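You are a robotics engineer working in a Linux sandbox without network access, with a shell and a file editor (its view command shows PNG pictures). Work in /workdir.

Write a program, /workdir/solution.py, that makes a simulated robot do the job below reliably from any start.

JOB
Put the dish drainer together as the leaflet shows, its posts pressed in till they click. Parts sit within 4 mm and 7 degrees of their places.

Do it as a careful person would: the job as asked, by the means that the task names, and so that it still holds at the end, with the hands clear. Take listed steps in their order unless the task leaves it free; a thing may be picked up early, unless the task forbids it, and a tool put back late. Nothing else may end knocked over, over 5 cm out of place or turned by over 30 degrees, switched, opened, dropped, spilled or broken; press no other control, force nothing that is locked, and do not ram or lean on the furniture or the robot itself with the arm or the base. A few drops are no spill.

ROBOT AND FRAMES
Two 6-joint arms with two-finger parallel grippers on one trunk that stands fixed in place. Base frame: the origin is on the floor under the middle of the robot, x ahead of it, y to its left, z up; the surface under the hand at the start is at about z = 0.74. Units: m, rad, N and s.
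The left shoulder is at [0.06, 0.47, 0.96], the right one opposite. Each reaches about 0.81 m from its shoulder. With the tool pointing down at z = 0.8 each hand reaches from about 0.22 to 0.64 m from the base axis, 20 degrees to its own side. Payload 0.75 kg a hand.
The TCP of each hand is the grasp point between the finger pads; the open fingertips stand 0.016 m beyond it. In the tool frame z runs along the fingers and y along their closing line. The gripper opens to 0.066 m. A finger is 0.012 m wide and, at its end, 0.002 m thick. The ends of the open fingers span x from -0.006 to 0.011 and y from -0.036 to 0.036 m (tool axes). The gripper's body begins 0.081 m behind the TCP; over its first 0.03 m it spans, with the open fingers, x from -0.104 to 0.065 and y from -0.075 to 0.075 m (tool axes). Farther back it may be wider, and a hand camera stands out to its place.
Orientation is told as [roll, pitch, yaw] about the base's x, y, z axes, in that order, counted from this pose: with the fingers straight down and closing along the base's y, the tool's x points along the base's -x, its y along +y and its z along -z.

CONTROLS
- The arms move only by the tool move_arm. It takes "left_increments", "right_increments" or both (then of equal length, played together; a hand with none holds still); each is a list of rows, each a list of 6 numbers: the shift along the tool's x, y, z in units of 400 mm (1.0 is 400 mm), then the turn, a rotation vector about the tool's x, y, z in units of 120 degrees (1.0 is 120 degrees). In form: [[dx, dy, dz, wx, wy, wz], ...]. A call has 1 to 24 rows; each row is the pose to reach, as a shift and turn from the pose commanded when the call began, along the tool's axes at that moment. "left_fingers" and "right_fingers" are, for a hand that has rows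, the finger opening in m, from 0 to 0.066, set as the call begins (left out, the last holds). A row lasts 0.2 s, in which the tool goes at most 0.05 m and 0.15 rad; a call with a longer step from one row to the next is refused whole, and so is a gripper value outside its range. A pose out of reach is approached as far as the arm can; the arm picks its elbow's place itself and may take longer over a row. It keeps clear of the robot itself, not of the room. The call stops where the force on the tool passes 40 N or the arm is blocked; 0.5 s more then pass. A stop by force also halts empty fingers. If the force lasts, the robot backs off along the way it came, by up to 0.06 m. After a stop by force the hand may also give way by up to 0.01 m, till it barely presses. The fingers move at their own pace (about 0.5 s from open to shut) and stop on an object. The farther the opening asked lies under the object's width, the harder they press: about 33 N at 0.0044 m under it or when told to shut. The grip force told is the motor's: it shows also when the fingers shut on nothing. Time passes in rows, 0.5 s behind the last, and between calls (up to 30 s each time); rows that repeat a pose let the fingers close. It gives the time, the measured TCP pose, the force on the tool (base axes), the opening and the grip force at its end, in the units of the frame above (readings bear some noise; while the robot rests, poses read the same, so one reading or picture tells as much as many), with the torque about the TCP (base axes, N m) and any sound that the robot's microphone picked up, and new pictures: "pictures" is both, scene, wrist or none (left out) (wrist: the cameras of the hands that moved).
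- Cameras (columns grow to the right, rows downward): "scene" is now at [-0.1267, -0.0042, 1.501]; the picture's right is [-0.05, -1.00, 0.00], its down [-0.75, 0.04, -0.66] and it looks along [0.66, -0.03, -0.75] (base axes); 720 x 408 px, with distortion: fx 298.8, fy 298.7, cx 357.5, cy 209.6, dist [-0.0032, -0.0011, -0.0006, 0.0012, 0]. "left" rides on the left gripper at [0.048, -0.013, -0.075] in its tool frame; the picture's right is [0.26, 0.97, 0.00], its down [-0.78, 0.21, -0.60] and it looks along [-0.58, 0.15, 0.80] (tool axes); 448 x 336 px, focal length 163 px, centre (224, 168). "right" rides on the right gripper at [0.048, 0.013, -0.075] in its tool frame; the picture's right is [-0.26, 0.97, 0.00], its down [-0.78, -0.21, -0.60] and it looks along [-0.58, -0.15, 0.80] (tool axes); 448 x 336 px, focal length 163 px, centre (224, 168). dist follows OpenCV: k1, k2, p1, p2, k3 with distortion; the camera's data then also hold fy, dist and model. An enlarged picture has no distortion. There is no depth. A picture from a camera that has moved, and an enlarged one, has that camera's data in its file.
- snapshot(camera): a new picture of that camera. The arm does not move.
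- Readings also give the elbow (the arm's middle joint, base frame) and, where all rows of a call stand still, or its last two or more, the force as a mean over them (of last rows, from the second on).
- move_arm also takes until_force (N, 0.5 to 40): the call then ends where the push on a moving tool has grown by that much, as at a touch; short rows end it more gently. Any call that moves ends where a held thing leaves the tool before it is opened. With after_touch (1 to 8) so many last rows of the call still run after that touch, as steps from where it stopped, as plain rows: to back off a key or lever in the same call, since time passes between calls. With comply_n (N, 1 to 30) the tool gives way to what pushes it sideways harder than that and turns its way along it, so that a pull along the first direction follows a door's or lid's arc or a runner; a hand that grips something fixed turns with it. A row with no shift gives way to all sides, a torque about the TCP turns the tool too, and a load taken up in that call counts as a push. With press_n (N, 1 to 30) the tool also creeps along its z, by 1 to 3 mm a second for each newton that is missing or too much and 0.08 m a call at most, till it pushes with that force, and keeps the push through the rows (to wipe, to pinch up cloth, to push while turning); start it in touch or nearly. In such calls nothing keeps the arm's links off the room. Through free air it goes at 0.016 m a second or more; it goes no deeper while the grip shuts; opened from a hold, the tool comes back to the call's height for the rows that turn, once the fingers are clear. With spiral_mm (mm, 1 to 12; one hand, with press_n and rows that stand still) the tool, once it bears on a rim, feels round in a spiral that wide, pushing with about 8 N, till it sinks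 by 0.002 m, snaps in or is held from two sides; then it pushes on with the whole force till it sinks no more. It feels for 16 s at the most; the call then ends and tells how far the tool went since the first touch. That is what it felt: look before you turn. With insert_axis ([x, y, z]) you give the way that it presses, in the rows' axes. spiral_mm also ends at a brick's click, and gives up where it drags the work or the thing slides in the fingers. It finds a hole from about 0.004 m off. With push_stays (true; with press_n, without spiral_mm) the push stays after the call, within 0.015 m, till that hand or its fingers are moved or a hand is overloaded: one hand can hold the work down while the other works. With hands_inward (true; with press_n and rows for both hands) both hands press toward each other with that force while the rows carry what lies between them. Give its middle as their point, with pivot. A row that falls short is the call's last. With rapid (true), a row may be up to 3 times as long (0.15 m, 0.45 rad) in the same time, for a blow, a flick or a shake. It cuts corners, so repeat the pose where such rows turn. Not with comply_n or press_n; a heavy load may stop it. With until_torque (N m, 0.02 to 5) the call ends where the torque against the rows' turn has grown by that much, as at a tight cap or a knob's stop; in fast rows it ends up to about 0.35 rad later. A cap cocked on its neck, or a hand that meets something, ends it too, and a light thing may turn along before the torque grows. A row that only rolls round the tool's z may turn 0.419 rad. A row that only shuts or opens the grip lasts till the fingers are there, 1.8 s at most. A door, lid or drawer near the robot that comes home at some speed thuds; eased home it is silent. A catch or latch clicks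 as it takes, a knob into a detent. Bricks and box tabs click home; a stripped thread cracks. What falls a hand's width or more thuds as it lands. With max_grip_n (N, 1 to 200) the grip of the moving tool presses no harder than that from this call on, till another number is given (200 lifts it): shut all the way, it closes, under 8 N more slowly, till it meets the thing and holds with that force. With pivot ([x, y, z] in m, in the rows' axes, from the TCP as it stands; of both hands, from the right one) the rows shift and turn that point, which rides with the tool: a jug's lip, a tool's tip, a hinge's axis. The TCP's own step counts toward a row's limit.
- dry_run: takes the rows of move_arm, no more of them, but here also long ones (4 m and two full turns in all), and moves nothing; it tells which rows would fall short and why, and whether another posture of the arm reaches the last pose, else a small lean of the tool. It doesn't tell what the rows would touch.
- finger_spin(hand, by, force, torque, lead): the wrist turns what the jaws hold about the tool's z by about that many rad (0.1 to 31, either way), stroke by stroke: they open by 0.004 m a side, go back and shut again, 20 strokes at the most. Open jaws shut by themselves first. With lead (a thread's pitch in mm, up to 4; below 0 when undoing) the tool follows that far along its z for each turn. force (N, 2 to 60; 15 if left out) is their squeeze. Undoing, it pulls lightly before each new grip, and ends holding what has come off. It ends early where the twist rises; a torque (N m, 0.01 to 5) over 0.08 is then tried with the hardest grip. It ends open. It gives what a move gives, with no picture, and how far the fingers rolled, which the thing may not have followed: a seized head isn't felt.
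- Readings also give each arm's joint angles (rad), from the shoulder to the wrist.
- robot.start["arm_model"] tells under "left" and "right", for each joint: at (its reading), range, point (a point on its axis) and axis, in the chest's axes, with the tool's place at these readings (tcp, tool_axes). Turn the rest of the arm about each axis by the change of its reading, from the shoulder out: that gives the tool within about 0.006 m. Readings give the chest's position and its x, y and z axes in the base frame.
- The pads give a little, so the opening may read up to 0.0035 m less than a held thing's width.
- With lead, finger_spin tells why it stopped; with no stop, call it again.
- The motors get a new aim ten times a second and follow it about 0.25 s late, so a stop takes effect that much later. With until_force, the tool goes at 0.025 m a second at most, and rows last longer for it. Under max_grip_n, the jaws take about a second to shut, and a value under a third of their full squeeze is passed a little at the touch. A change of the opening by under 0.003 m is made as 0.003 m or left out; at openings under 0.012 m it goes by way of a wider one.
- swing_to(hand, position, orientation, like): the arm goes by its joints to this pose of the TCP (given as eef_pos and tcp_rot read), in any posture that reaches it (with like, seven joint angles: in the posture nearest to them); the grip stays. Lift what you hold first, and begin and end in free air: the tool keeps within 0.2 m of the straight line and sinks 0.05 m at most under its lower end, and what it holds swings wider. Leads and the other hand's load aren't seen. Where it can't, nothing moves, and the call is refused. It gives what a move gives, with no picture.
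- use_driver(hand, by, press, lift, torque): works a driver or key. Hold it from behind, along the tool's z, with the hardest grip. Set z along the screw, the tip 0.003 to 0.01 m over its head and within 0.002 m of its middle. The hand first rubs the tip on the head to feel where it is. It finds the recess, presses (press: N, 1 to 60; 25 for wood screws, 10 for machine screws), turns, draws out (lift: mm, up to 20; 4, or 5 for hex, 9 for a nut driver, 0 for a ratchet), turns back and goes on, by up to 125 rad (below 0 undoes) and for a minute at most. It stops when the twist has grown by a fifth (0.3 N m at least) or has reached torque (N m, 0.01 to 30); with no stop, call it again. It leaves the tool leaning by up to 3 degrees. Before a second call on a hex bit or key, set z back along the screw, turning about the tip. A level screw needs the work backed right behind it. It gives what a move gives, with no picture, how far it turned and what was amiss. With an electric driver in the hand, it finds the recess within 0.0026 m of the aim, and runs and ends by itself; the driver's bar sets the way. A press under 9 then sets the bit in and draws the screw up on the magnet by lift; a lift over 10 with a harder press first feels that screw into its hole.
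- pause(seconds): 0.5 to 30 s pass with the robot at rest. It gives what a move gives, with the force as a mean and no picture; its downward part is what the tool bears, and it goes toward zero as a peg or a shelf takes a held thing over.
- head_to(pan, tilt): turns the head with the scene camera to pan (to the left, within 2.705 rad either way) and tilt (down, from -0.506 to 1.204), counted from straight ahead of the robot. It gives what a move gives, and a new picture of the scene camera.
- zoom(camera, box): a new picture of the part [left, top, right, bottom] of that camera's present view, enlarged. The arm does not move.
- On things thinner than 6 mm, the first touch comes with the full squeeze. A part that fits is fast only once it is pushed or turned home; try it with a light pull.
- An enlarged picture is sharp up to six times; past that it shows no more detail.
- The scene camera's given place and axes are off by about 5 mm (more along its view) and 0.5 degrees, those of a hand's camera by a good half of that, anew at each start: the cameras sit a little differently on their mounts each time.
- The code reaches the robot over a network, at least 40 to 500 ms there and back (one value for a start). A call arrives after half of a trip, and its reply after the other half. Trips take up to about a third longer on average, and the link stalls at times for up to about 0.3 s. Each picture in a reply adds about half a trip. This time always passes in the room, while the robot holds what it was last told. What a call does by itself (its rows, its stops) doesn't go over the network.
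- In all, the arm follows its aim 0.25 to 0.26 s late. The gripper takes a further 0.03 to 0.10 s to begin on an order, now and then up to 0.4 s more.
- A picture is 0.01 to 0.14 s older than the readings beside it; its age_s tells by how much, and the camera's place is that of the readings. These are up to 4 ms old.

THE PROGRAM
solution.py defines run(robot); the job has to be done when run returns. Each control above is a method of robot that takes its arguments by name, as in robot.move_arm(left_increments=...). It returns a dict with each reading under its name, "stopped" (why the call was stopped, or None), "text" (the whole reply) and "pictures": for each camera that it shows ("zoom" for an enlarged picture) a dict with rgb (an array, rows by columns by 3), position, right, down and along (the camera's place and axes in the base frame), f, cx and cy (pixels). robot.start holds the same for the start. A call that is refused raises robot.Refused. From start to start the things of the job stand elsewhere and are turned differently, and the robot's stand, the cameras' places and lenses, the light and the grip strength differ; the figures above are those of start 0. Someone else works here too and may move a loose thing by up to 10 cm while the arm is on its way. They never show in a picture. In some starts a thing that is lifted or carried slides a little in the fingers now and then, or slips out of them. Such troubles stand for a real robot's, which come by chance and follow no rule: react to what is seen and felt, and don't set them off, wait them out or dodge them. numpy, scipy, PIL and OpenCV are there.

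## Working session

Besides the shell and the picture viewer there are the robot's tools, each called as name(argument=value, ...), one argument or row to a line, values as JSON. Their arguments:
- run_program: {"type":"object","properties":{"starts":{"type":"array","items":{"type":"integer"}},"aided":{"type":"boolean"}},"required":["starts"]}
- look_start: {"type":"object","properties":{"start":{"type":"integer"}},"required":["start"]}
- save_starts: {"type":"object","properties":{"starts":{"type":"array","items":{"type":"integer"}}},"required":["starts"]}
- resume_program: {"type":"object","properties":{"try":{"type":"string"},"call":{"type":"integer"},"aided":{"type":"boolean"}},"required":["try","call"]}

Start 0 reads:
clock: 0.0
left_eef_pos: [0.309, 0.1736, 1.0748]
left_tcp_rot: [0.009, 0.007, -0.002]
left_ft_force: [-1.0, -0.1, 0.0]
left_ft_torque: [0.02, -0.06, 0.02]
left_grip_width: 0.066
left_grasp_force: 0.1
left_joint angles: [0.873, 0.103, 0.0, 1.393, 0.0, 1.656, 0.871]
left_elbow: [0.118, 0.401, 1.2521]
right_eef_pos: [0.3328, -0.1205, 1.0281]
right_tcp_rot: [-0.01, 0.005, 0.002]
right_ft_force: [-0.2, 0.5, -0.3]
right_ft_torque: [0.02, 0.01, -0.02]
right_grip_width: 0.066
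right_grasp_force: 0.1
right_joint angles: [0.908, 0.3, 0.0, 1.274, 0.0, 1.58, 0.906]
right_elbow: [0.1502, -0.355, 1.229]
chest position: [0.0001, -0.0001, 0.96]
chest axes: [[1.0, 0.0, 0.0], [0.0, 1.0, 0.0], [0.0, 0.0, 1.0]]
head pan, tilt: [-0.052, 0.852]
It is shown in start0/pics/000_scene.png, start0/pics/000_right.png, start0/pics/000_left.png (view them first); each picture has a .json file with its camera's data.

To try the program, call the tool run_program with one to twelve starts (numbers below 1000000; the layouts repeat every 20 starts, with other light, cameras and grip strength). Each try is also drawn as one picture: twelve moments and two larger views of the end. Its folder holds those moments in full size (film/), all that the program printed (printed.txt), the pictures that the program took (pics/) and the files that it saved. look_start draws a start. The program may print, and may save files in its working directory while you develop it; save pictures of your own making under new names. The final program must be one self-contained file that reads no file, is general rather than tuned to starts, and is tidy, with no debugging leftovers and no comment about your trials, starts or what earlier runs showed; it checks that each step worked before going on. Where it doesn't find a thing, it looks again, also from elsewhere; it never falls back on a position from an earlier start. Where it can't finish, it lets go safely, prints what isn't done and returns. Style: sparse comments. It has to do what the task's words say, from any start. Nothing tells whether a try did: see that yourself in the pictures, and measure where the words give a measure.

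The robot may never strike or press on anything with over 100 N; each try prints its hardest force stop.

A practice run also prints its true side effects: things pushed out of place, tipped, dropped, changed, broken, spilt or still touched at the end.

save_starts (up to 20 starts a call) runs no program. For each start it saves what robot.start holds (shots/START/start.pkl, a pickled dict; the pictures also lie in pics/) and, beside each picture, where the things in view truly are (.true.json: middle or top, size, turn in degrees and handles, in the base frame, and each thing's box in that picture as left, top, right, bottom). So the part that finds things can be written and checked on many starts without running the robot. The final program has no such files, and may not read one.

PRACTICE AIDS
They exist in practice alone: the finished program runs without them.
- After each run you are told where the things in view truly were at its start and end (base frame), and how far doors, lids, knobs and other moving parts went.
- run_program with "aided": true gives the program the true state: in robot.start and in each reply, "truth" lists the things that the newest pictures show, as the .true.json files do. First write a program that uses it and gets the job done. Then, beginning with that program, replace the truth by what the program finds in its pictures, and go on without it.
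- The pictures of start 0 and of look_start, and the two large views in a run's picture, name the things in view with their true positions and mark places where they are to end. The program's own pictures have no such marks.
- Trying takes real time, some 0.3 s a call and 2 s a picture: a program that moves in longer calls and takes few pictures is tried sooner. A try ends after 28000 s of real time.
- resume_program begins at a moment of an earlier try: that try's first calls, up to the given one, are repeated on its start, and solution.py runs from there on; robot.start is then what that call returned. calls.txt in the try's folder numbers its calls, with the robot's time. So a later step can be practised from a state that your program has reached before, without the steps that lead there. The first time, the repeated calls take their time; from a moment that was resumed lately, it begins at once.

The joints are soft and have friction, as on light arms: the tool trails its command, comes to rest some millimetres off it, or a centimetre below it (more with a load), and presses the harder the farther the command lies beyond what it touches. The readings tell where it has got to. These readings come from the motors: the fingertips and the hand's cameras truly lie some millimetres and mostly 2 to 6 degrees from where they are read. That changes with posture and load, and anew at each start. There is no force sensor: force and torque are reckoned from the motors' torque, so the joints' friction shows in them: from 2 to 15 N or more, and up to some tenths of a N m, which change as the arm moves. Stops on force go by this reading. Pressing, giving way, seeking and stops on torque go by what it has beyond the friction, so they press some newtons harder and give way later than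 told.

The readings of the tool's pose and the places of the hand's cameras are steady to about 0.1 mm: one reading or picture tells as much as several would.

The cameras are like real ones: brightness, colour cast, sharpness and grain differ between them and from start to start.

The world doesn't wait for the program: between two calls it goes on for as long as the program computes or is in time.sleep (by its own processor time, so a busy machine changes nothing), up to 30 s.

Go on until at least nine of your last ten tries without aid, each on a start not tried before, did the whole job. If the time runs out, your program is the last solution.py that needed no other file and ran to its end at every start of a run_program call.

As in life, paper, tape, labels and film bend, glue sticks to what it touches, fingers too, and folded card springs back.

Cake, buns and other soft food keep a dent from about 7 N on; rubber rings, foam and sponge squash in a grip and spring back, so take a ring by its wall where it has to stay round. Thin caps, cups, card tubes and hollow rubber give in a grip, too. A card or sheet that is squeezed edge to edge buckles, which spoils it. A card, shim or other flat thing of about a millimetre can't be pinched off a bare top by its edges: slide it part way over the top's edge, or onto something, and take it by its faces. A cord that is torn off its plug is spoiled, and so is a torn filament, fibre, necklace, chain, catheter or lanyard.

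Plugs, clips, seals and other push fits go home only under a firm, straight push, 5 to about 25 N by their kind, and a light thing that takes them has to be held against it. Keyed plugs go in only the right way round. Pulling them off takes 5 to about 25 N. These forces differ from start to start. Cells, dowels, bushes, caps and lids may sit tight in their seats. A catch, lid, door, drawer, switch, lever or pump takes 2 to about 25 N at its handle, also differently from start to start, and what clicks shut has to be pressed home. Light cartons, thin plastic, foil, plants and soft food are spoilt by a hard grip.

```bash
cd /workdir; ls -laR . | head -50; cat start0/pics/*.json; nproc; free -g; python3 -c "import cv2, scipy, numpy; print(cv2.__version__, scipy.__version__, numpy.__version__)"; python3 --version
```

```text
.:
total 16
drwxr-xr-x  4 agent agent 4096 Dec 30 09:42 .
drwxr-xr-x 22 root  root  4096 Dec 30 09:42 ..
drwxr-xr-x  2 agent agent 4096 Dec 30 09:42 pics
drwxr-xr-x  3 agent agent 4096 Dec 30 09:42 start0

./pics:
total 8
drwxr-xr-x 2 agent agent 4096 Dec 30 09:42 .
drwxr-xr-x 4 agent agent 4096 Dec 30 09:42 ..

./start0:
total 12
drwxr-xr-x 3 agent agent 4096 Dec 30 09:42 .
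drwxr-xr-x 4 agent agent 4096 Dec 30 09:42 ..
drwxr-xr-x 2 agent agent 4096 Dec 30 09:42 pics

./start0/pics:
total 924
drwxr-xr-x 2 agent agent   4096 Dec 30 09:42 .
drwxr-xr-x 3 agent agent   4096 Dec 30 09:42 ..
-rw-r--r-- 1 agent agent    192 Jan  1  1970 000_left.json
-rw-r--r-- 1 agent agent 229259 Jan  1  1970 000_left.png
-rw-r--r-- 1 agent agent    199 Jan  1  1970 000_right.json
-rw-r--r-- 1 agent agent 249185 Jan  1  1970 000_right.png
-rw-r--r-- 1 agent agent    280 Jan  1  1970 000_scene.json
-rw-r--r-- 1 agent agent 443954 Jan  1  1970 000_scene.png
{"position": [0.2608, 0.1602, 1.1498], "right": [-0.2546, 0.967, 0.0087], "down": [0.78, 0.2, 0.5929], "along": [0.5716, 0.1578, -0.8052], "f": 163.2, "cx": 224.0, "cy": 168.0, "age_s": 0.048}{"position": [0.2853, -0.1075, 1.1023], "right": [0.2544, 0.967, -0.0123], "down": [0.7798, -0.1975, 0.594], "along": [0.5721, -0.1607, -0.8043], "f": 163.2, "cx": 224.0, "cy": 168.0, "age_s": 0.041}{"position": [-0.1267, -0.0042, 1.501], "right": [-0.0519, -0.9987, 0.0], "down": [-0.7514, 0.0391, -0.6587], "along": [0.6578, -0.0342, -0.7524], "f": 298.8, "cx": 357.5, "cy": 209.6, "fy": 298.7, "dist": [-0.0032, -0.0011, -0.0006, 0.0012, 0], "model": "radial", "age_s": 0.024}2
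               total        used        free      shared  buff/cache   available
Mem:               3           0           3           0           0           3
Swap:              0           0           0
4.12.0 1.16.1 2.3.5
Python 3.13.15
```

View /workdir/start0/pics/000_scene.png

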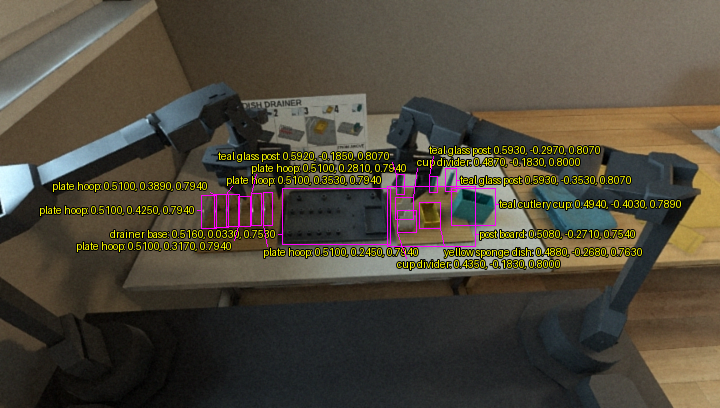

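View /workdir/start0/pics/000_right.png

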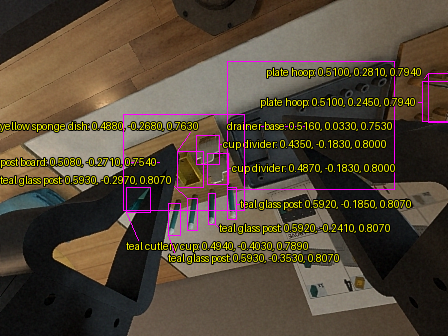

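View /workdir/start0/pics/000_left.png

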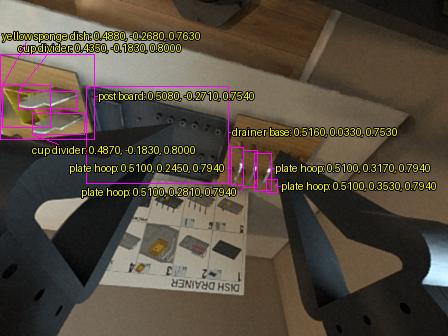

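save_starts(
  starts=[0,1,2,3,4,5,6,7,8,9,10,11,12,13,14,15,16,17,18,19],
)

```text
shots/0: start.pkl, pics/000_scene.true.json, pics/000_right.true.json, pics/000_left.true.json
shots/1: start.pkl, pics/000_scene.true.json, pics/000_right.true.json, pics/000_left.true.json
shots/2: start.pkl, pics/000_scene.true.json, pics/000_right.true.json, pics/000_left.true.json
shots/3: start.pkl, pics/000_scene.true.json, pics/000_right.true.json, pics/000_left.true.json
shots/4: start.pkl, pics/000_scene.true.json, pics/000_right.true.json, pics/000_left.true.json
shots/5: start.pkl, pics/000_scene.true.json, pics/000_right.true.json, pics/000_left.true.json
shots/6: start.pkl, pics/000_scene.true.json, pics/000_right.true.json, pics/000_left.true.json
shots/7: start.pkl, pics/000_scene.true.json, pics/000_right.true.json, pics/000_left.true.json
shots/8: start.pkl, pics/000_scene.true.json, pics/000_right.true.json, pics/000_left.true.json
shots/9: start.pkl, pics/000_scene.true.json, pics/000_right.true.json, pics/000_left.true.json
shots/10: start.pkl, pics/000_scene.true.json, pics/000_right.true.json, pics/000_left.true.json
shots/11: start.pkl, pics/000_scene.true.json, pics/000_right.true.json, pics/000_left.true.json
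shots/12: start.pkl, pics/000_scene.true.json, pics/000_right.true.json, pics/000_left.true.json
shots/13: start.pkl, pics/000_scene.true.json, pics/000_right.true.json, pics/000_left.true.json
shots/14: start.pkl, pics/000_scene.true.json, pics/000_right.true.json, pics/000_left.true.json
shots/15: start.pkl, pics/000_scene.true.json, pics/000_right.true.json, pics/000_left.true.json
shots/16: start.pkl, pics/000_scene.true.json, pics/000_right.true.json, pics/000_left.true.json
shots/17: start.pkl, pics/000_scene.true.json, pics/000_right.true.json, pics/000_left.true.json
shots/18: start.pkl, pics/000_scene.true.json, pics/000_right.true.json, pics/000_left.true.json
shots/19: start.pkl, pics/000_scene.true.json, pics/000_right.true.json, pics/000_left.true.json
```

look_start(
  start=1,
)

```text
clock: 0.0
left_eef_pos: [0.3693, 0.1966, 1.0164]
left_tcp_rot: [0.009, 0.011, 0.0]
left_ft_force: [-0.1, 0.4, -0.6]
left_ft_torque: [0.02, -0.02, 0.04]
left_grip_width: 0.0659
left_grasp_force: 0.1
left_joint angles: [0.724, 0.195, 0.0, 1.463, 0.002, 1.497, 0.723]
left_elbow: [0.1471, 0.3931, 1.2429]
right_eef_pos: [0.335, -0.1155, 1.0427]
right_tcp_rot: [-0.01, 0.009, 0.002]
right_ft_force: [0.5, -0.6, 0.9]
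right_ft_torque: [-0.01, 0.0, 0.01]
right_grip_width: 0.0659
right_grasp_force: 0.0
right_joint angles: [0.911, 0.323, 0.0, 1.192, 0.002, 1.641, 0.908]
right_elbow: [0.1531, -0.3501, 1.2259]
chest position: [-0.0, 0.0001, 0.96]
chest axes: [[1.0, 0.0004, 0.0], [-0.0004, 1.0, 0.0], [0.0, 0.0, 1.0]]
head pan, tilt: [-0.248, 0.962]
pictures: runs/002_start1/pics/000_scene.png, runs/002_start1/pics/000_right.png, runs/002_start1/pics/000_left.png
```

```bash
cd /workdir; ls shots/0 shots/0/pics; cat shots/0/pics/000_scene.true.json; echo; python3 -c "
import pickle
d=pickle.load(open('shots/0/start.pkl','rb'))
for k,v in d.items():
    if k=='pictures':
        for c,p in v.items(): print(c,{a:(b if a!='rgb' else b.shape) for a,b in p.items()})
    else: print(k,':',v)
"
```

```text
shots/0:
pics
start.pkl

shots/0/pics:
000_left.json
000_left.png
000_left.true.json
000_right.json
000_right.png
000_right.true.json
000_scene.json
000_scene.png
000_scene.true.json
{"time_s": 0.0, "things": [{"name": "drainer base", "centre": [0.516, 0.033, 0.753], "size": [0.33, 0.22, 0.026], "yaw": -90.0, "tilt": 0, "foot_top_z": [0.74, 0.766], "box": [282, 188, 390, 244]}, {"name": "plate hoop", "centre": [0.51, 0.425, 0.794], "size": [0.006, 0.098, 0.088], "yaw": -90.0, "tilt": 0, "foot_top_z": [0.75, 0.838], "box": [201, 195, 216, 228]}, {"name": "plate hoop", "centre": [0.51, 0.389, 0.794], "size": [0.006, 0.098, 0.088], "yaw": -90.0, "tilt": 0, "foot_top_z": [0.75, 0.838], "box": [214, 194, 228, 227]}, {"name": "plate hoop", "centre": [0.51, 0.353, 0.794], "size": [0.006, 0.098, 0.088], "yaw": -90.0, "tilt": 0, "foot_top_z": [0.75, 0.838], "box": [226, 194, 239, 226]}, {"name": "plate hoop", "centre": [0.51, 0.317, 0.794], "size": [0.006, 0.098, 0.088], "yaw": -90.0, "tilt": 0, "foot_top_z":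 [0.75, 0.838], "box": [238, 196, 250, 226]}, {"name": "plate hoop", "centre": [0.51, 0.281, 0.794], "size": [0.006, 0.098, 0.088], "yaw": -90.0, "tilt": 0, "foot_top_z": [0.75, 0.838], "box": [251, 193, 261, 225]}, {"name": "plate hoop", "centre": [0.51, 0.245, 0.794], "size": [0.006, 0.098, 0.088], "yaw": -90.0, "tilt": 0, "foot_top_z": [0.75, 0.838], "box": [263, 192, 272, 225]}, {"name": "teal cutlery cup", "centre": [0.494, -0.403, 0.789], "size": [0.056, 0.104, 0.08], "yaw": 165.0, "tilt": 9, "foot_top_z": [0.74, 0.837], "box": [451, 188, 495, 225]}, {"name": "cup divider", "centre": [0.487, -0.183, 0.8], "size": [0.049, 0.003, 0.1], "yaw": -90.0, "tilt": 0, "foot_top_z": [0.75, 0.85], "box": [395, 197, 413, 219]}, {"name": "cup divider", "centre": [0.435, -0.183, 0.8], "size": [0.049, 0.003, 0.1], "yaw": -90.0, "tilt": 0, "foot_top_z": [0.75, 0.85], "box": [397, 210, 416, 232]}, {"name": "yellow sponge dish", "centre": [0.488, -0.268, 0.763], "size": [0.05, 0.084, 0.026], "yaw": -90.0, "tilt": 0, "foot_top_z": [0.75, 0.776], "box": [419, 202, 440, 228]}, {"name": "teal glass post", "centre": [0.592, -0.185, 0.807], "size": [0.016, 0.016, 0.111], "yaw": -90.0, "tilt": 0, "foot_top_z": [0.752, 0.863], "box": [396, 174, 404, 194]}, {"name": "teal glass post", "centre": [0.592, -0.241, 0.807], "size": [0.016, 0.016, 0.111], "yaw": -90.0, "tilt": 0, "foot_top_z": [0.752, 0.863]}, {"name": "teal glass post", "centre": [0.593, -0.297, 0.807], "size": [0.016, 0.016, 0.111], "yaw": -90.0, "tilt": 0, "foot_top_z": [0.752, 0.863], "box": [429, 176, 437, 192]}, {"name": "teal glass post", "centre": [0.593, -0.353, 0.807], "size": [0.016, 0.016, 0.111], "yaw": -90.0, "tilt": 0, "foot_top_z": [0.752, 0.863], "box": [445, 168, 456, 191]}, {"name": "post board", "centre": [0.508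, -0.271, 0.754], "size": [0.24, 0.24, 0.028], "yaw": -90.0, "tilt": 0, "foot_top_z": [0.74, 0.768], "box": [387, 186, 475, 246]}]}
stopped : None
text : clock: 0.0
left_eef_pos: [0.309, 0.1736, 1.0748]
left_tcp_rot: [0.009, 0.007, -0.002]
left_ft_force: [-1.0, -0.1, 0.0]
left_ft_torque: [0.02, -0.06, 0.02]
left_grip_width: 0.066
left_grasp_force: 0.1
left_joint angles: [0.873, 0.103, 0.0, 1.393, 0.0, 1.656, 0.871]
left_elbow: [0.118, 0.401, 1.2521]
right_eef_pos: [0.3328, -0.1205, 1.0281]
right_tcp_rot: [-0.01, 0.005, 0.002]
right_ft_force: [-0.2, 0.5, -0.3]
right_ft_torque: [0.02, 0.01, -0.02]
right_grip_width: 0.066
right_grasp_force: 0.1
right_joint angles: [0.908, 0.3, 0.0, 1.274, 0.0, 1.58, 0.906]
right_elbow: [0.1502, -0.355, 1.229]
chest position: [0.0001, -0.0001, 0.96]
chest axes: [[1.0, 0.0, 0.0], [0.0, 1.0, 0.0], [0.0, 0.0, 1.0]]
head pan, tilt: [-0.052, 0.852]
clock : 0.0
left_eef_pos : [0.309, 0.1736, 1.0748]
left_tcp_rot : [0.009, 0.007, -0.002]
left_ft_force : [-1.0, -0.1, 0.0]
left_ft_torque : [0.02, -0.06, 0.02]
left_grip_width : 0.066
left_grasp_force : 0.1
left_joint angles : [0.873, 0.103, 0.0, 1.393, 0.0, 1.656, 0.871]
left_elbow : [0.118, 0.401, 1.2521]
right_eef_pos : [0.3328, -0.1205, 1.0281]
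right_tcp_rot : [-0.01, 0.005, 0.002]
right_ft_force : [-0.2, 0.5, -0.3]
right_ft_torque : [0.02, 0.01, -0.02]
right_grip_width : 0.066
right_grasp_force : 0.1
right_joint angles : [0.908, 0.3, 0.0, 1.274, 0.0, 1.58, 0.906]
right_elbow : [0.1502, -0.355, 1.229]
chest position : [0.0001, -0.0001, 0.96]
chest axes : [[1.0, 0.0, 0.0], [0.0, 1.0, 0.0], [0.0, 0.0, 1.0]]
head pan, tilt : [-0.052, 0.852]
scene {'position': array([-0.1267, -0.0042,  1.501 ]), 'right': array([-0.0519, -0.9987,  0.    ]), 'down': array([-0.7514,  0.0391, -0.6587]), 'along': array([ 0.6578, -0.0342, -0.7524]), 'f': 298.8, 'cx': 357.5, 'cy': 209.6, 'fy': 298.7, 'dist': array([-0.0032, -0.0011, -0.0006,  0.0012,  0.    ]), 'model': 'radial', 'age_s': 0.024, 'rgb': (408, 720, 3)}
right {'position': array([ 0.2853, -0.1075,  1.1023]), 'right': array([ 0.2544,  0.967 , -0.0123]), 'down': array([ 0.7798, -0.1975,  0.594 ]), 'along': array([ 0.5721, -0.1607, -0.8043]), 'f': 163.2, 'cx': 224.0, 'cy': 168.0, 'age_s': 0.041, 'rgb': (336, 448, 3)}
left {'position': array([0.2608, 0.1602, 1.1498]), 'right': array([-0.2546,  0.967 ,  0.0087]), 'down': array([0.78  , 0.2   , 0.5929]), 'along': array([ 0.5716,  0.1578, -0.8052]), 'f': 163.2, 'cx': 224.0, 'cy': 168.0, 'age_s': 0.048, 'rgb': (336, 448, 3)}
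arm_model : {'left': {'at': [0.87197, 0.10332, 0.00017, 1.39312, 0.00017, 1.65649, 0.87022], 'range': [[-3.05433, 3.05433], [-1.81514, 1.22173], [0.0, 0.0], [0.03491, 3.10669], [-3.05433, 3.05433], [-1.8326, 2.19911], [-3.05433, 3.05433]], 'point': [[0.06, 0.47, -0.0481], [0.06, 0.47, 0.0], [0.06, 0.47, 0.0], [0.118, 0.401, 0.2923], [0.2463, 0.2483, 0.3071], [0.3105, 0.1719, 0.3145], [0.3097, 0.1728, 0.2098]], 'axis': [[0.0, 0.0, -1.0], [0.7656, 0.6433, 0.0], [0.0, 0.0, 0.0], [0.7656, 0.6433, 0.0], [-0.6415, 0.7635, -0.0742], [0.7656, 0.6433, -0.0002], [0.0074, -0.0085, 0.9999]], 'slides': [False, False, False, False, False, False, False], 'tcp': [0.309, 0.1736, 0.1148], 'tool_axes': [[-1.0, 0.001, 0.0067], [0.0011, 1.0, 0.0085], [-0.0067, 0.0085, -0.9999]]}, 'right': {'at': [0.90827, 0.30089, 0.00017, 1.27374, -0.00087, 1.57882, 0.9053], 'range': [[-3.05433, 3.05433], [-1.81514, 1.22173], [0.0, 0.0], [0.03491, 3.10669], [-3.05433, 3.05433], [-1.8326, 2.19911], [-3.05433, 3.05433]], 'point': [[0.06, -0.47, -0.048], [0.06, -0.47, 0.0], [0.06, -0.47, 0.0], [0.1497, -0.355, 0.2689], [0.2727, -0.1973, 0.2681], [0.3342, -0.1185, 0.2677], [0.3335, -0.1195, 0.163]], 'axis': [[0.0, 0.0, 1.0], [-0.7885, 0.615, 0.0], [0.0, 0.0, 0.0], [-0.7885, 0.615, 0.0], [0.615, 0.7885, -0.0038], [-0.7885, 0.615, -0.0008], [-0.0066, -0.0098, -0.9999]], 'slides': [False, False, False, False, False, False, False], 'tcp': [0.3329, -0.1205, 0.068], 'tool_axes': [[-1.0, -0.0022, 0.0058], [-0.0023, 0.9999, -0.0098], [-0.0058, -0.0098, -0.9999]]}}
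```

View /workdir/runs/002_start1/pics/000_scene.png

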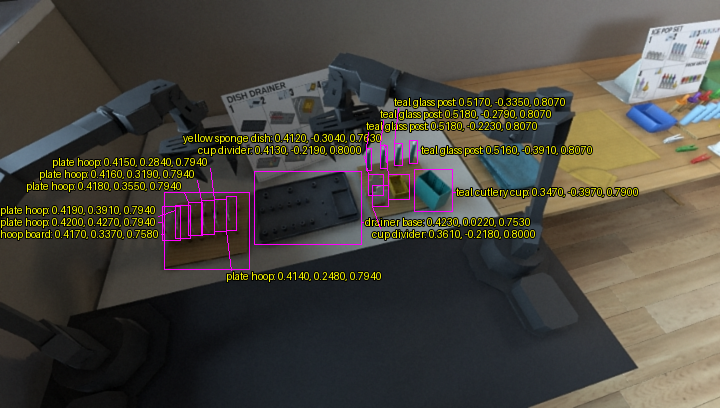

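```bash
cd /workdir; python3 -c "
import json,pickle
for s in range(20):
    print('---',s)
    seen={}
    for c in ['scene','left','right']:
        for t in json.load(open(f'shots/{s}/pics/000_{c}.true.json'))['things']:
            seen[(t['name'],tuple(t['centre']))]=t
    for k,t in sorted(seen.items()):
        print('  ',t['name'],t['centre'],t['size'],t['yaw'],t['tilt'], {a:b for a,b in t.items() if a not in ('name','centre','size','yaw','tilt','box','foot_top_z')})
" | head -150
python3 -c "
import pickle,numpy as np,cv2
ims=[pickle.load(open(f'/workdir/shots/{s}/start.pkl','rb'))['pictures']['scene']['rgb'] for s in range(20)]
for k in range(0,20,6):
    r=ims[k:k+6]
    while len(r)<6: r.append(r[0]*0)
    m=np.vstack([np.hstack(r[i:i+2]) for i in (0,2,4)])
    cv2.imwrite(f'/workdir/pics/m{k}.png',m[:,:,::-1])
"
```

```text
--- 0
   cup divider [0.435, -0.183, 0.8] [0.049, 0.003, 0.1] -90.0 0 {}
   cup divider [0.487, -0.183, 0.8] [0.049, 0.003, 0.1] -90.0 0 {}
   drainer base [0.516, 0.033, 0.753] [0.33, 0.22, 0.026] -90.0 0 {}
   plate hoop [0.51, 0.245, 0.794] [0.006, 0.098, 0.088] -90.0 0 {}
   plate hoop [0.51, 0.281, 0.794] [0.006, 0.098, 0.088] -90.0 0 {}
   plate hoop [0.51, 0.317, 0.794] [0.006, 0.098, 0.088] -90.0 0 {}
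   plate hoop [0.51, 0.353, 0.794] [0.006, 0.098, 0.088] -90.0 0 {}
   plate hoop [0.51, 0.389, 0.794] [0.006, 0.098, 0.088] -90.0 0 {}
   plate hoop [0.51, 0.425, 0.794] [0.006, 0.098, 0.088] -90.0 0 {}
   post board [0.508, -0.271, 0.754] [0.24, 0.24, 0.028] -90.0 0 {}
   teal cutlery cup [0.494, -0.403, 0.789] [0.056, 0.104, 0.08] 165.0 9 {}
   teal glass post [0.592, -0.241, 0.807] [0.016, 0.016, 0.111] -90.0 0 {}
   teal glass post [0.592, -0.185, 0.807] [0.016, 0.016, 0.111] -90.0 0 {}
   teal glass post [0.593, -0.353, 0.807] [0.016, 0.016, 0.111] -90.0 0 {}
   teal glass post [0.593, -0.297, 0.807] [0.016, 0.016, 0.111] -90.0 0 {}
   yellow sponge dish [0.488, -0.268, 0.763] [0.05, 0.084, 0.026] -90.0 0 {}
--- 1
   cup divider [0.361, -0.218, 0.8] [0.049, 0.003, 0.1] -91.0 0 {}
   cup divider [0.413, -0.219, 0.8] [0.049, 0.003, 0.1] -91.0 0 {}
   drainer base [0.423, 0.022, 0.753] [0.33, 0.22, 0.026] -88.0 0 {}
   hoop board [0.417, 0.337, 0.758] [0.24, 0.24, 0.036] -92.0 0 {}
   plate hoop [0.414, 0.248, 0.794] [0.006, 0.098, 0.088] -92.0 0 {}
   plate hoop [0.415, 0.284, 0.794] [0.006, 0.098, 0.088] -92.0 0 {}
   plate hoop [0.416, 0.319, 0.794] [0.006, 0.098, 0.088] -92.0 0 {}
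   plate hoop [0.418, 0.355, 0.794] [0.006, 0.098, 0.088] -92.0 0 {}
   plate hoop [0.419, 0.391, 0.794] [0.006, 0.098, 0.088] -92.0 0 {}
   plate hoop [0.42, 0.427, 0.794] [0.006, 0.098, 0.088] -92.0 0 {}
   teal cutlery cup [0.347, -0.397, 0.79] [0.056, 0.104, 0.08] 109.0 0 {}
   teal glass post [0.516, -0.391, 0.807] [0.016, 0.016, 0.111] -91.0 0 {}
   teal glass post [0.517, -0.335, 0.807] [0.016, 0.016, 0.111] -91.0 0 {}
   teal glass post [0.518, -0.279, 0.807] [0.016, 0.016, 0.111] -91.0 0 {}
   teal glass post [0.518, -0.223, 0.807] [0.016, 0.016, 0.111] -91.0 0 {}
   yellow sponge dish [0.412, -0.304, 0.763] [0.05, 0.084, 0.026] -91.0 0 {}
--- 2
   cup divider [0.343, -0.219, 0.8] [0.049, 0.003, 0.1] -91.0 0 {}
   cup divider [0.395, -0.22, 0.8] [0.049, 0.003, 0.1] -91.0 0 {}
   drainer base [0.414, -0.002, 0.753] [0.33, 0.22, 0.026] -91.0 0 {}
   plate hoop [0.358, 0.25, 0.794] [0.006, 0.098, 0.088] -98.0 0 {}
   plate hoop [0.363, 0.285, 0.794] [0.006, 0.098, 0.088] -98.0 0 {}
   plate hoop [0.368, 0.321, 0.794] [0.006, 0.098, 0.088] -98.0 0 {}
   plate hoop [0.373, 0.356, 0.794] [0.006, 0.098, 0.088] -98.0 0 {}
   plate hoop [0.379, 0.392, 0.794] [0.006, 0.098, 0.088] -98.0 0 {}
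   plate hoop [0.384, 0.428, 0.794] [0.006, 0.098, 0.088] -98.0 0 {}
   post board [0.413, -0.308, 0.754] [0.24, 0.24, 0.028] -91.0 0 {}
   teal cutlery cup [0.271, -0.286, 0.786] [0.056, 0.104, 0.08] -176.0 13 {}
   teal glass post [0.496, -0.393, 0.807] [0.016, 0.016, 0.111] -91.0 0 {}
   teal glass post [0.497, -0.337, 0.807] [0.016, 0.016, 0.111] -91.0 0 {}
   teal glass post [0.498, -0.281, 0.807] [0.016, 0.016, 0.111] -91.0 0 {}
   teal glass post [0.5, -0.225, 0.807] [0.016, 0.016, 0.111] -91.0 0 {}
   yellow sponge dish [0.418, -0.352, 0.763] [0.05, 0.084, 0.026] -169.0 0 {}
--- 3
   cup divider [0.305, -0.217, 0.8] [0.049, 0.003, 0.1] -93.0 0 {}
   cup divider [0.357, -0.219, 0.8] [0.049, 0.003, 0.1] -93.0 0 {}
   drainer base [0.372, 0.004, 0.753] [0.33, 0.22, 0.026] -91.0 0 {}
   hoop board [0.376, 0.332, 0.758] [0.24, 0.24, 0.036] -96.0 0 {}
   plate hoop [0.366, 0.242, 0.794] [0.006, 0.098, 0.088] -96.0 0 {}
   plate hoop [0.37, 0.278, 0.794] [0.006, 0.098, 0.088] -96.0 0 {}
   plate hoop [0.374, 0.314, 0.794] [0.006, 0.098, 0.088] -96.0 0 {}
   plate hoop [0.378, 0.35, 0.794] [0.006, 0.098, 0.088] -96.0 0 {}
   plate hoop [0.382, 0.386, 0.794] [0.006, 0.098, 0.088] -96.0 0 {}
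   plate hoop [0.386, 0.421, 0.794] [0.006, 0.098, 0.088] -96.0 0 {}
   teal cutlery cup [0.318, -0.397, 0.79] [0.056, 0.104, 0.08] -19.0 0 {}
   teal glass post [0.455, -0.394, 0.807] [0.016, 0.016, 0.111] -93.0 0 {}
   teal glass post [0.457, -0.338, 0.807] [0.016, 0.016, 0.111] -93.0 0 {}
   teal glass post [0.46, -0.282, 0.807] [0.016, 0.016, 0.111] -93.0 0 {}
   teal glass post [0.462, -0.226, 0.807] [0.016, 0.016, 0.111] -93.0 0 {}
   yellow sponge dish [0.354, -0.304, 0.763] [0.05, 0.084, 0.026] -93.0 0 {}
--- 4
   cup divider [0.388, -0.203, 0.8] [0.049, 0.003, 0.1] -92.0 0 {}
   cup divider [0.44, -0.205, 0.8] [0.049, 0.003, 0.1] -92.0 0 {}
   drainer base [0.49, 0.016, 0.753] [0.33, 0.22, 0.026] -88.0 0 {}
   hoop board [0.455, 0.334, 0.758] [0.24, 0.24, 0.036] -84.0 0 {}
   plate hoop [0.446, 0.423, 0.794] [0.006, 0.098, 0.088] -84.0 0 {}
   plate hoop [0.45, 0.388, 0.794] [0.006, 0.098, 0.088] -84.0 0 {}
   plate hoop [0.453, 0.352, 0.794] [0.006, 0.098, 0.088] -84.0 0 {}
   plate hoop [0.457, 0.316, 0.794] [0.006, 0.098, 0.088] -84.0 0 {}
   plate hoop [0.461, 0.28, 0.794] [0.006, 0.098, 0.088] -84.0 0 {}
   plate hoop [0.464, 0.244, 0.794] [0.006, 0.098, 0.088] -84.0 0 {}
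   teal cutlery cup [0.407, -0.425, 0.788] [0.056, 0.104, 0.08] -140.0 9 {}
   teal glass post [0.54, -0.379, 0.807] [0.016, 0.016, 0.111] -92.0 0 {}
   teal glass post [0.542, -0.323, 0.807] [0.016, 0.016, 0.111] -92.0 0 {}
   teal glass post [0.543, -0.267, 0.807] [0.016, 0.016, 0.111] -92.0 0 {}
   teal glass post [0.545, -0.211, 0.807] [0.016, 0.016, 0.111] -92.0 0 {}
   yellow sponge dish [0.438, -0.29, 0.763] [0.05, 0.084, 0.026] -92.0 0 {}
--- 5
   cup divider [0.388, -0.117, 0.8] [0.049, 0.003, 0.1] -90.0 0 {}
   cup divider [0.44, -0.117, 0.8] [0.049, 0.003, 0.1] -90.0 0 {}
   drainer base [0.439, 0.104, 0.753] [0.33, 0.22, 0.026] -88.0 0 {}
   plate hoop [0.434, 0.346, 0.794] [0.006, 0.098, 0.088] -98.0 0 {}
   plate hoop [0.439, 0.382, 0.794] [0.006, 0.098, 0.088] -98.0 0 {}
   plate hoop [0.444, 0.417, 0.794] [0.006, 0.098, 0.088] -98.0 0 {}
   plate hoop [0.449, 0.453, 0.794] [0.006, 0.098, 0.088] -98.0 0 {}
   plate hoop [0.454, 0.489, 0.794] [0.006, 0.098, 0.088] -98.0 0 {}
   plate hoop [0.459, 0.524, 0.794] [0.006, 0.098, 0.088] -98.0 0 {}
   post board [0.46, -0.205, 0.754] [0.24, 0.24, 0.028] -90.0 0 {}
   teal cutlery cup [0.417, -0.339, 0.788] [0.056, 0.104, 0.08] -8.0 9 {}
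   teal glass post [0.545, -0.288, 0.807] [0.016, 0.016, 0.111] -90.0 0 {}
   teal glass post [0.545, -0.232, 0.807] [0.016, 0.016, 0.111] -90.0 0 {}
   teal glass post [0.545, -0.176, 0.807] [0.016, 0.016, 0.111] -90.0 0 {}
   teal glass post [0.545, -0.12, 0.807] [0.016, 0.016, 0.111] -90.0 0 {}
   yellow sponge dish [0.356, -0.216, 0.763] [0.05, 0.084, 0.026] 118.0 0 {}
--- 6
   cup divider [0.349, -0.245, 0.8] [0.049, 0.003, 0.1] -85.0 0 {}
   cup divider [0.401, -0.241, 0.8] [0.049, 0.003, 0.1] -85.0 0 {}
   drainer base [0.396, 0.013, 0.753] [0.33, 0.22, 0.026] -98.0 0 {}
   hoop board [0.38, 0.339, 0.758] [0.24, 0.24, 0.036] -95.0 0 {}
   plate hoop [0.372, 0.249, 0.794] [0.006, 0.098, 0.088] -95.0 0 {}
   plate hoop [0.375, 0.285, 0.794] [0.006, 0.098, 0.088] -95.0 0 {}
   plate hoop [0.379, 0.321, 0.794] [0.006, 0.098, 0.088] -95.0 0 {}
   plate hoop [0.382, 0.357, 0.794] [0.006, 0.098, 0.088] -95.0 0 {}
   plate hoop [0.385, 0.393, 0.794] [0.006, 0.098, 0.088] -95.0 0 {}
   plate hoop [0.389, 0.428, 0.794] [0.006, 0.098, 0.088] -95.0 0 {}
   teal cutlery cup [0.324, -0.37, 0.79] [0.056, 0.104, 0.08] 1.0 0 {}
   teal glass post [0.506, -0.235, 0.807] [0.016, 0.016, 0.111] -85.0 0 {}
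   teal glass post [0.511, -0.291, 0.807] [0.016, 0.016, 0.111] -85.0 0 {}
   teal glass post [0.515, -0.347, 0.807] [0.016, 0.016, 0.111] -85.0 0 {}
   teal glass post [0.519, -0.403, 0.807] [0.016, 0.016, 0.111] -85.0 0 {}
   yellow sponge dish [0.446, -0.421, 0.763] [0.05, 0.084, 0.026] 8.0 0 {}
--- 7
   cup divider [0.362, -0.101, 0.8] [0.049, 0.003, 0.1] -90.0 0 {}
   cup divider [0.414, -0.101, 0.8] [0.049, 0.003, 0.1] -90.0 0 {}
   drainer base [0.399, 0.122, 0.753] [0.33, 0.22, 0.026] 96.0 0 {}
   hoop board [0.41, 0.437, 0.758] [0.24, 0.24, 0.036] -90.0 0 {}
   plate hoop [0.409, 0.491, 0.794] [0.006, 0.098, 0.088] -90.0 0 {}
   plate hoop [0.409, 0.527, 0.794] [0.006, 0.098, 0.088] -90.0 0 {}
   plate hoop [0.41, 0.347, 0.794] [0.006, 0.098, 0.088] -90.0 0 {}
   plate hoop [0.41, 0.383, 0.794] [0.006, 0.098, 0.088] -90.0 0 {}
   plate hoop [0.41, 0.419, 0.794] [0.006, 0.098, 0.088] -90.0 0 {}
   plate hoop [0.41, 0.455, 0.794] [0.006, 0.098, 0.088] -90.0 0 {}
   teal cutlery cup [0.418, -0.318, 0.789] [0.056, 0.104, 0.08] -167.0 10 {}
   teal glass post [0.519, -0.271, 0.807] [0.016, 0.016, 0.111] -90.0 0 {}
   teal glass post [0.519, -0.215, 0.807] [0.016, 0.016, 0.111] -90.0 0 {}
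   teal glass post [0.519, -0.159, 0.807] [0.016, 0.016, 0.111] -90.0 0 {}
   teal glass post [0.519, -0.103, 0.807] [0.016, 0.016, 0.111] -90.0 0 {}
   yellow sponge dish [0.356, -0.199, 0.763] [0.05, 0.084, 0.026] 87.0 0 {}
--- 8
   cup divider [0.351, -0.244, 0.8] [0.049, 0.003, 0.1] -89.0 0 {}
   cup divider [0.403, -0.244, 0.8] [0.049, 0.003, 0.1] -89.0 0 {}
   drainer base [0.421, 0.016, 0.753] [0.33, 0.22, 0.026] -84.0 0 {}
   hoop board [0.408, 0.339, 0.758] [0.24, 0.24, 0.036] -96.0 0 {}
   plate hoop [0.399, 0.25, 0.794] [0.006, 0.098, 0.088] -96.0 0 {}
   plate hoop [0.403, 0.286, 0.794] [0.006, 0.098, 0.088] -96.0 0 {}
   plate hoop [0.406, 0.322, 0.794] [0.006, 0.098, 0.088] -96.0 0 {}
   plate hoop [0.41, 0.357, 0.794] [0.006, 0.098, 0.088] -96.0 0 {}
   plate hoop [0.413, 0.393, 0.794] [0.006, 0.098, 0.088] -96.0 0 {}
   plate hoop [0.417, 0.429, 0.794] [0.006, 0.098, 0.088] -96.0 0 {}
   teal cutlery cup [0.289, -0.378, 0.787] [0.056, 0.104, 0.08] 170.0 13 {}
   teal glass post [0.508, -0.246, 0.807] [0.016, 0.016, 0.111] -89.0 0 {}
   teal glass post [0.509, -0.358, 0.807] [0.016, 0.016, 0.111] -89.0 0 {}Exception ignored on flushing sys.stdout:
BrokenPipeError: [Errno 32] Broken pipe
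```

View /workdir/pics/m0.png

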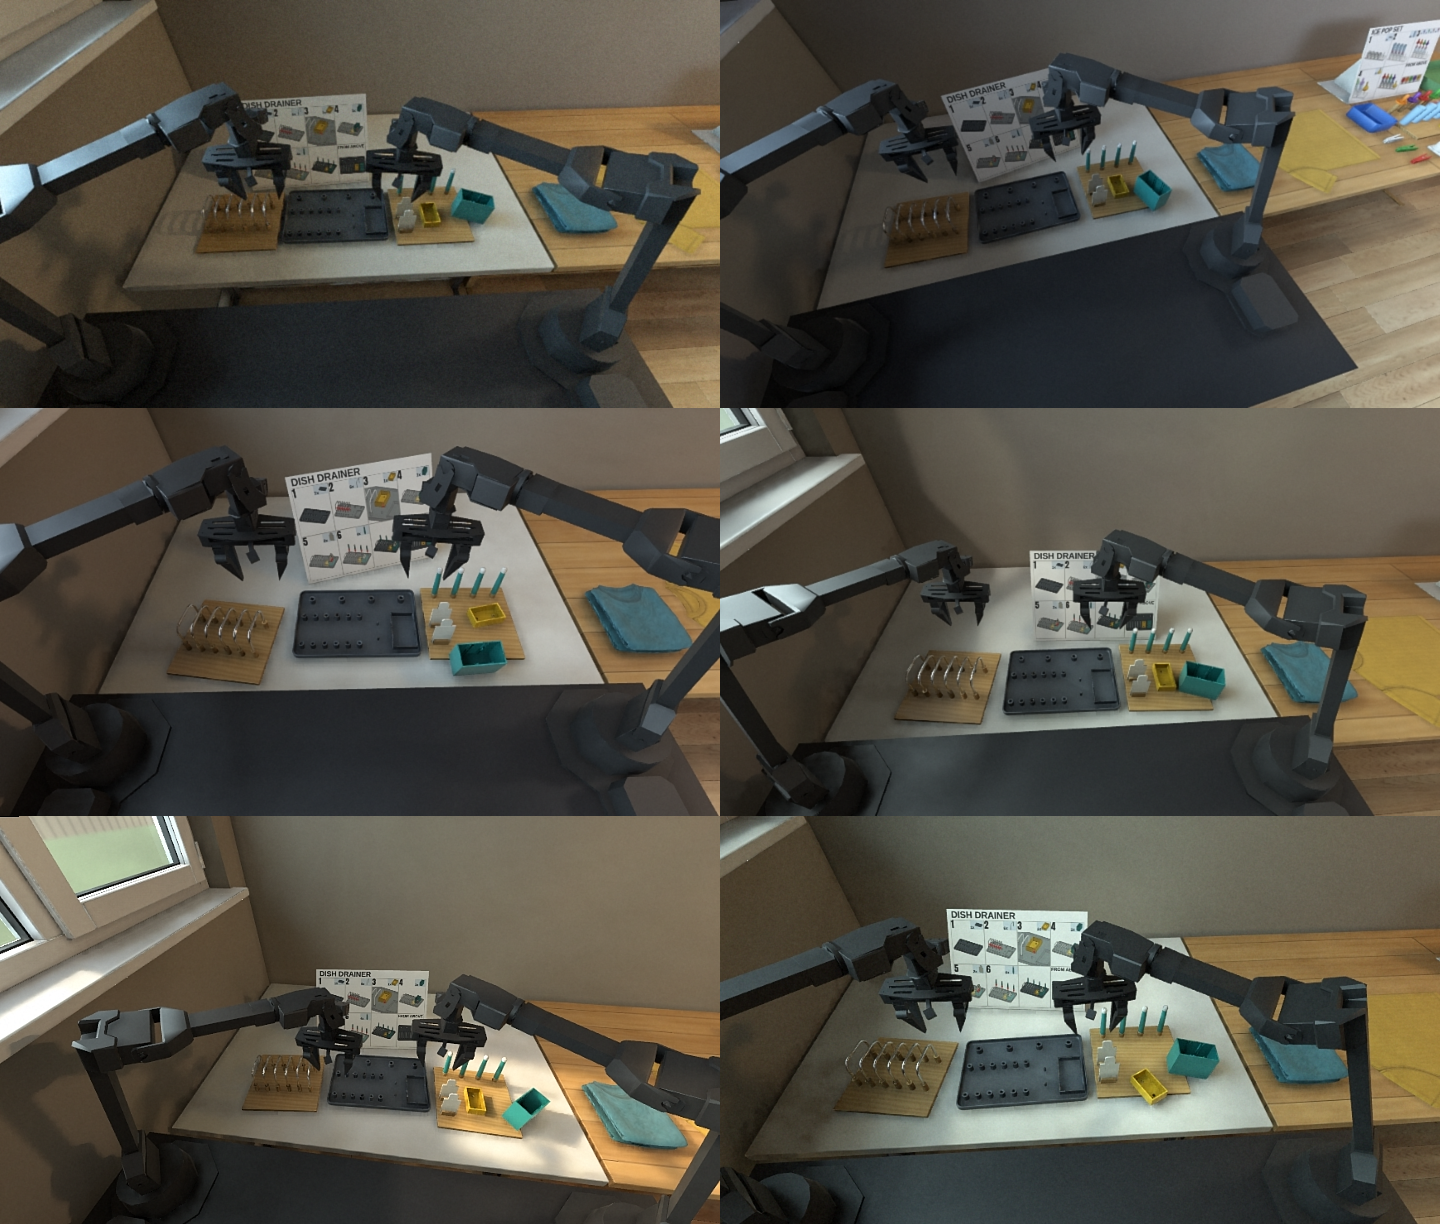

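```bash
cd /workdir; python3 -c "
import json,pickle
for s in range(20):
    seen={}
    for c in ['scene','left','right']:
        for t in json.load(open(f'shots/{s}/pics/000_{c}.true.json'))['things']:
            seen[(t['name'],tuple(t['centre']))]=t
    o=[]
    names={}
    for k,t in sorted(seen.items()):
        names.setdefault(t['name'],[]).append(t)
    for n,l in names.items():
        import numpy as np
        c=np.mean([t['centre'] for t in l],0)
        o.append('%s x%d (%.3f %.3f) %d/%d'%(n.replace('drainer ','').replace('teal ','').replace('yellow ',''),len(l),c[0],c[1],l[0]['yaw'],l[0]['tilt']))
    d=pickle.load(open(f'shots/{s}/start.pkl','rb'))
    print(s,' | '.join(o), np.round(d['pictures']['scene']['position'],2), d['pictures']['scene']['f'],d['pictures']['left']['f'])
"
cat > solution.py <<'E'
import numpy as np, cv2, pickle
def run(robot):
    s=robot.start
    print({k:v for k,v in s.items() if k not in('pictures','arm_model','text')})
    # arms up and outwards
    n=8
    L=[[0.05/0.4*(i+1)/n,0.2/0.4*(i+1)/n,-0.03/0.4*(i+1)/n,0,0,0] for i in range(n)]
    R=[[0.05/0.4*(i+1)/n,-0.28/0.4*(i+1)/n,-0.03/0.4*(i+1)/n,0,0,0] for i in range(n)]
    r=robot.move_arm(left_increments=L,right_increments=R,pictures='both')
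    print(r['text'])
    r=robot.head_to(pan=0,tilt=0.85)
    print(r['text'])
    for box in ([240,70,420,210],[260,80,340,140],[330,80,410,140],[260,130,340,190],[330,130,410,190],[280,170,420,270],[200,170,320,270],[400,160,530,260]):
        r=robot.zoom(camera='scene',box=box)
        print(r['text']); p=r['pictures']['zoom']; print({k:(v if k!='rgb' else v.shape) for k,v in p.items()})
E
```

```text
0 cup divider x2 (0.461 -0.183) -90/0 | base x1 (0.516 0.033) -90/0 | plate hoop x6 (0.510 0.335) -90/0 | post board x1 (0.508 -0.271) -90/0 | cutlery cup x1 (0.494 -0.403) 165/9 | glass post x4 (0.593 -0.269) -90/0 | sponge dish x1 (0.488 -0.268) -90/0 [-0.13 -0.    1.5 ] 298.8 163.2
1 cup divider x2 (0.387 -0.218) -91/0 | base x1 (0.423 0.022) -88/0 | hoop board x1 (0.417 0.337) -92/0 | plate hoop x6 (0.417 0.337) -92/0 | cutlery cup x1 (0.347 -0.397) 109/0 | glass post x4 (0.517 -0.307) -91/0 | sponge dish x1 (0.412 -0.304) -91/0 [-0.14 -0.02  1.49] 264.7 163.2
2 cup divider x2 (0.369 -0.220) -91/0 | base x1 (0.414 -0.002) -91/0 | plate hoop x6 (0.371 0.339) -98/0 | post board x1 (0.413 -0.308) -91/0 | cutlery cup x1 (0.271 -0.286) -176/13 | glass post x4 (0.498 -0.309) -91/0 | sponge dish x1 (0.418 -0.352) -169/0 [-0.13 -0.    1.49] 335.4 163.2
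3 cup divider x2 (0.331 -0.218) -93/0 | base x1 (0.372 0.004) -91/0 | hoop board x1 (0.376 0.332) -96/0 | plate hoop x6 (0.376 0.332) -96/0 | cutlery cup x1 (0.318 -0.397) -19/0 | glass post x4 (0.459 -0.310) -93/0 | sponge dish x1 (0.354 -0.304) -93/0 [-0.12 -0.01  1.51] 291.5 163.2
4 cup divider x2 (0.414 -0.204) -92/0 | base x1 (0.490 0.016) -88/0 | hoop board x1 (0.455 0.334) -84/0 | plate hoop x6 (0.455 0.334) -84/0 | cutlery cup x1 (0.407 -0.425) -140/9 | glass post x4 (0.542 -0.295) -92/0 | sponge dish x1 (0.438 -0.290) -92/0 [-0.12  0.01  1.51] 278.4 163.2
5 cup divider x2 (0.414 -0.117) -90/0 | base x1 (0.439 0.104) -88/0 | plate hoop x6 (0.447 0.435) -98/0 | post board x1 (0.460 -0.205) -90/0 | cutlery cup x1 (0.417 -0.339) -8/9 | glass post x4 (0.545 -0.204) -90/0 | sponge dish x1 (0.356 -0.216) 118/0 [-0.12 -0.    1.5 ] 343.0 163.2
6 cup divider x2 (0.375 -0.243) -85/0 | base x1 (0.396 0.013) -98/0 | hoop board x1 (0.380 0.339) -95/0 | plate hoop x6 (0.380 0.339) -95/0 | cutlery cup x1 (0.324 -0.370) 1/0 | glass post x4 (0.513 -0.319) -85/0 | sponge dish x1 (0.446 -0.421) 8/0 [-0.13 -0.    1.49] 321.0 163.2
7 cup divider x2 (0.388 -0.101) -90/0 | base x1 (0.399 0.122) 96/0 | hoop board x1 (0.410 0.437) -90/0 | plate hoop x6 (0.410 0.437) -90/0 | cutlery cup x1 (0.418 -0.318) -167/10 | glass post x4 (0.519 -0.187) -90/0 | sponge dish x1 (0.356 -0.199) 87/0 [-0.14  0.01  1.49] 276.5 163.2
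8 cup divider x2 (0.377 -0.244) -89/0 | base x1 (0.421 0.016) -84/0 | hoop board x1 (0.408 0.339) -96/0 | plate hoop x6 (0.408 0.339) -96/0 | cutlery cup x1 (0.289 -0.378) 170/13 | glass post x4 (0.509 -0.330) -89/0 | sponge dish x1 (0.423 -0.435) -142/0 [-0.15  0.01  1.48] 276.5 163.2
9 cup divider x2 (0.422 -0.151) -91/0 | base x1 (0.437 0.060) -179/0 | plate hoop x6 (0.450 0.375) -62/0 | post board x1 (0.466 -0.240) -91/0 | cutlery cup x1 (0.400 -0.347) 65/0 | glass post x4 (0.551 -0.241) -91/0 | sponge dish x1 (0.339 -0.247) 102/11 [-0.13 -0.01  1.5 ] 265.1 163.2
10 cup divider x2 (0.477 -0.212) -92/0 | base x1 (0.527 0.012) -93/0 | folded t-shirt x1 (0.505 -0.755) -89/0 | plate hoop x6 (0.528 0.336) -89/0 | cutlery cup x1 (0.453 -0.419) 165/0 | glass post x4 (0.605 -0.304) -92/0 | sponge dish x1 (0.389 -0.296) 68/10 [-0.14 -0.01  1.49] 269.3 163.2
11 cup divider x2 (0.361 -0.233) -89/0 | base x1 (0.400 0.003) -88/0 | hoop board x1 (0.363 0.335) -84/0 | plate hoop x6 (0.363 0.335) -84/0 | cutlery cup x1 (0.280 -0.415) -94/10 | glass post x4 (0.494 -0.317) -89/0 | sponge dish x1 (0.388 -0.317) -89/0 [-0.14  0.01  1.49] 295.3 163.2
12 cup divider x2 (0.376 -0.216) -86/0 | base x1 (0.442 0.025) -92/0 | hoop board x1 (0.408 0.332) -88/0 | plate hoop x6 (0.407 0.332) -88/0 | cutlery cup x1 (0.352 -0.425) 143/0 | glass post x4 (0.514 -0.293) -86/0 | sponge dish x1 (0.409 -0.299) -86/0 [-0.14 -0.    1.49] 309.8 163.2
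13 cup divider x2 (0.367 -0.254) -83/0 | base x1 (0.427 0.022) -93/0 | plate hoop x6 (0.410 0.335) -90/0 | post board x1 (0.423 -0.335) -83/0 | cutlery cup x1 (0.279 -0.328) 7/14 | glass post x4 (0.507 -0.324) -83/0 | sponge dish x1 (0.403 -0.335) -83/0 [-0.14 -0.    1.49] 259.9 163.2
14 cup divider x2 (0.373 -0.217) -89/0 | base x1 (0.430 0.015) -90/0 | hoop board x1 (0.382 0.337) -97/0 | plate hoop x6 (0.382 0.337) -97/0 | cutlery cup x1 (0.324 -0.407) -102/0 | glass post x4 (0.505 -0.302) -89/0 | sponge dish x1 (0.430 -0.308) 8/0 [-0.14  0.01  1.48] 313.6 163.2
15 cup divider x2 (0.416 -0.212) -86/0 | base x1 (0.496 0.015) -90/0 | plate hoop x6 (0.430 0.337) -84/0 | post board x1 (0.468 -0.296) -86/0 | cutlery cup x1 (0.399 -0.401) -2/0 | glass post x4 (0.553 -0.289) -86/0 | sponge dish x1 (0.495 -0.313) 166/0 [-0.12 -0.01  1.51] 286.2 163.2
16 cup divider x2 (0.379 -0.129) -89/0 | base x1 (0.396 0.100) -90/0 | hoop board x1 (0.410 0.435) -90/0 | plate hoop x6 (0.410 0.435) -90/0 | cutlery cup x1 (0.338 -0.333) 118/0 | glass post x4 (0.512 -0.212) -89/0 | sponge dish x1 (0.449 -0.333) 164/0 [-0.13 -0.    1.49] 325.4 163.2
17 cup divider x2 (0.367 -0.207) -89/0 | base x1 (0.430 0.015) -90/0 | plate hoop x6 (0.427 0.338) -99/0 | post board x1 (0.415 -0.295) -89/0 | cutlery cup x1 (0.336 -0.431) -162/9 | glass post x4 (0.500 -0.291) -89/0 | sponge dish x1 (0.395 -0.292) -89/0 [-0.13 -0.    1.5 ] 259.5 163.2
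18 cup divider x2 (0.375 -0.232) -90/0 | base x1 (0.399 0.018) -98/0 | hoop board x1 (0.410 0.335) -90/0 | plate hoop x6 (0.410 0.335) -90/0 | cutlery cup x1 (0.421 -0.419) 149/0 | glass post x4 (0.507 -0.319) -90/0 | sponge dish x1 (0.443 -0.253) -177/0 [-0.13 -0.01  1.49] 312.8 163.2
19 cup divider x2 (0.460 -0.220) -84/0 | base x1 (0.486 0.016) -89/0 | folded t-shirt x1 (0.505 -0.755) -89/0 | plate hoop x6 (0.444 0.341) -95/0 | cutlery cup x1 (0.450 -0.405) -22/0 | glass post x4 (0.599 -0.292) -84/0 | sponge dish x1 (0.383 -0.265) -4/16 [-0.14 -0.01  1.49] 324.4 163.2
```

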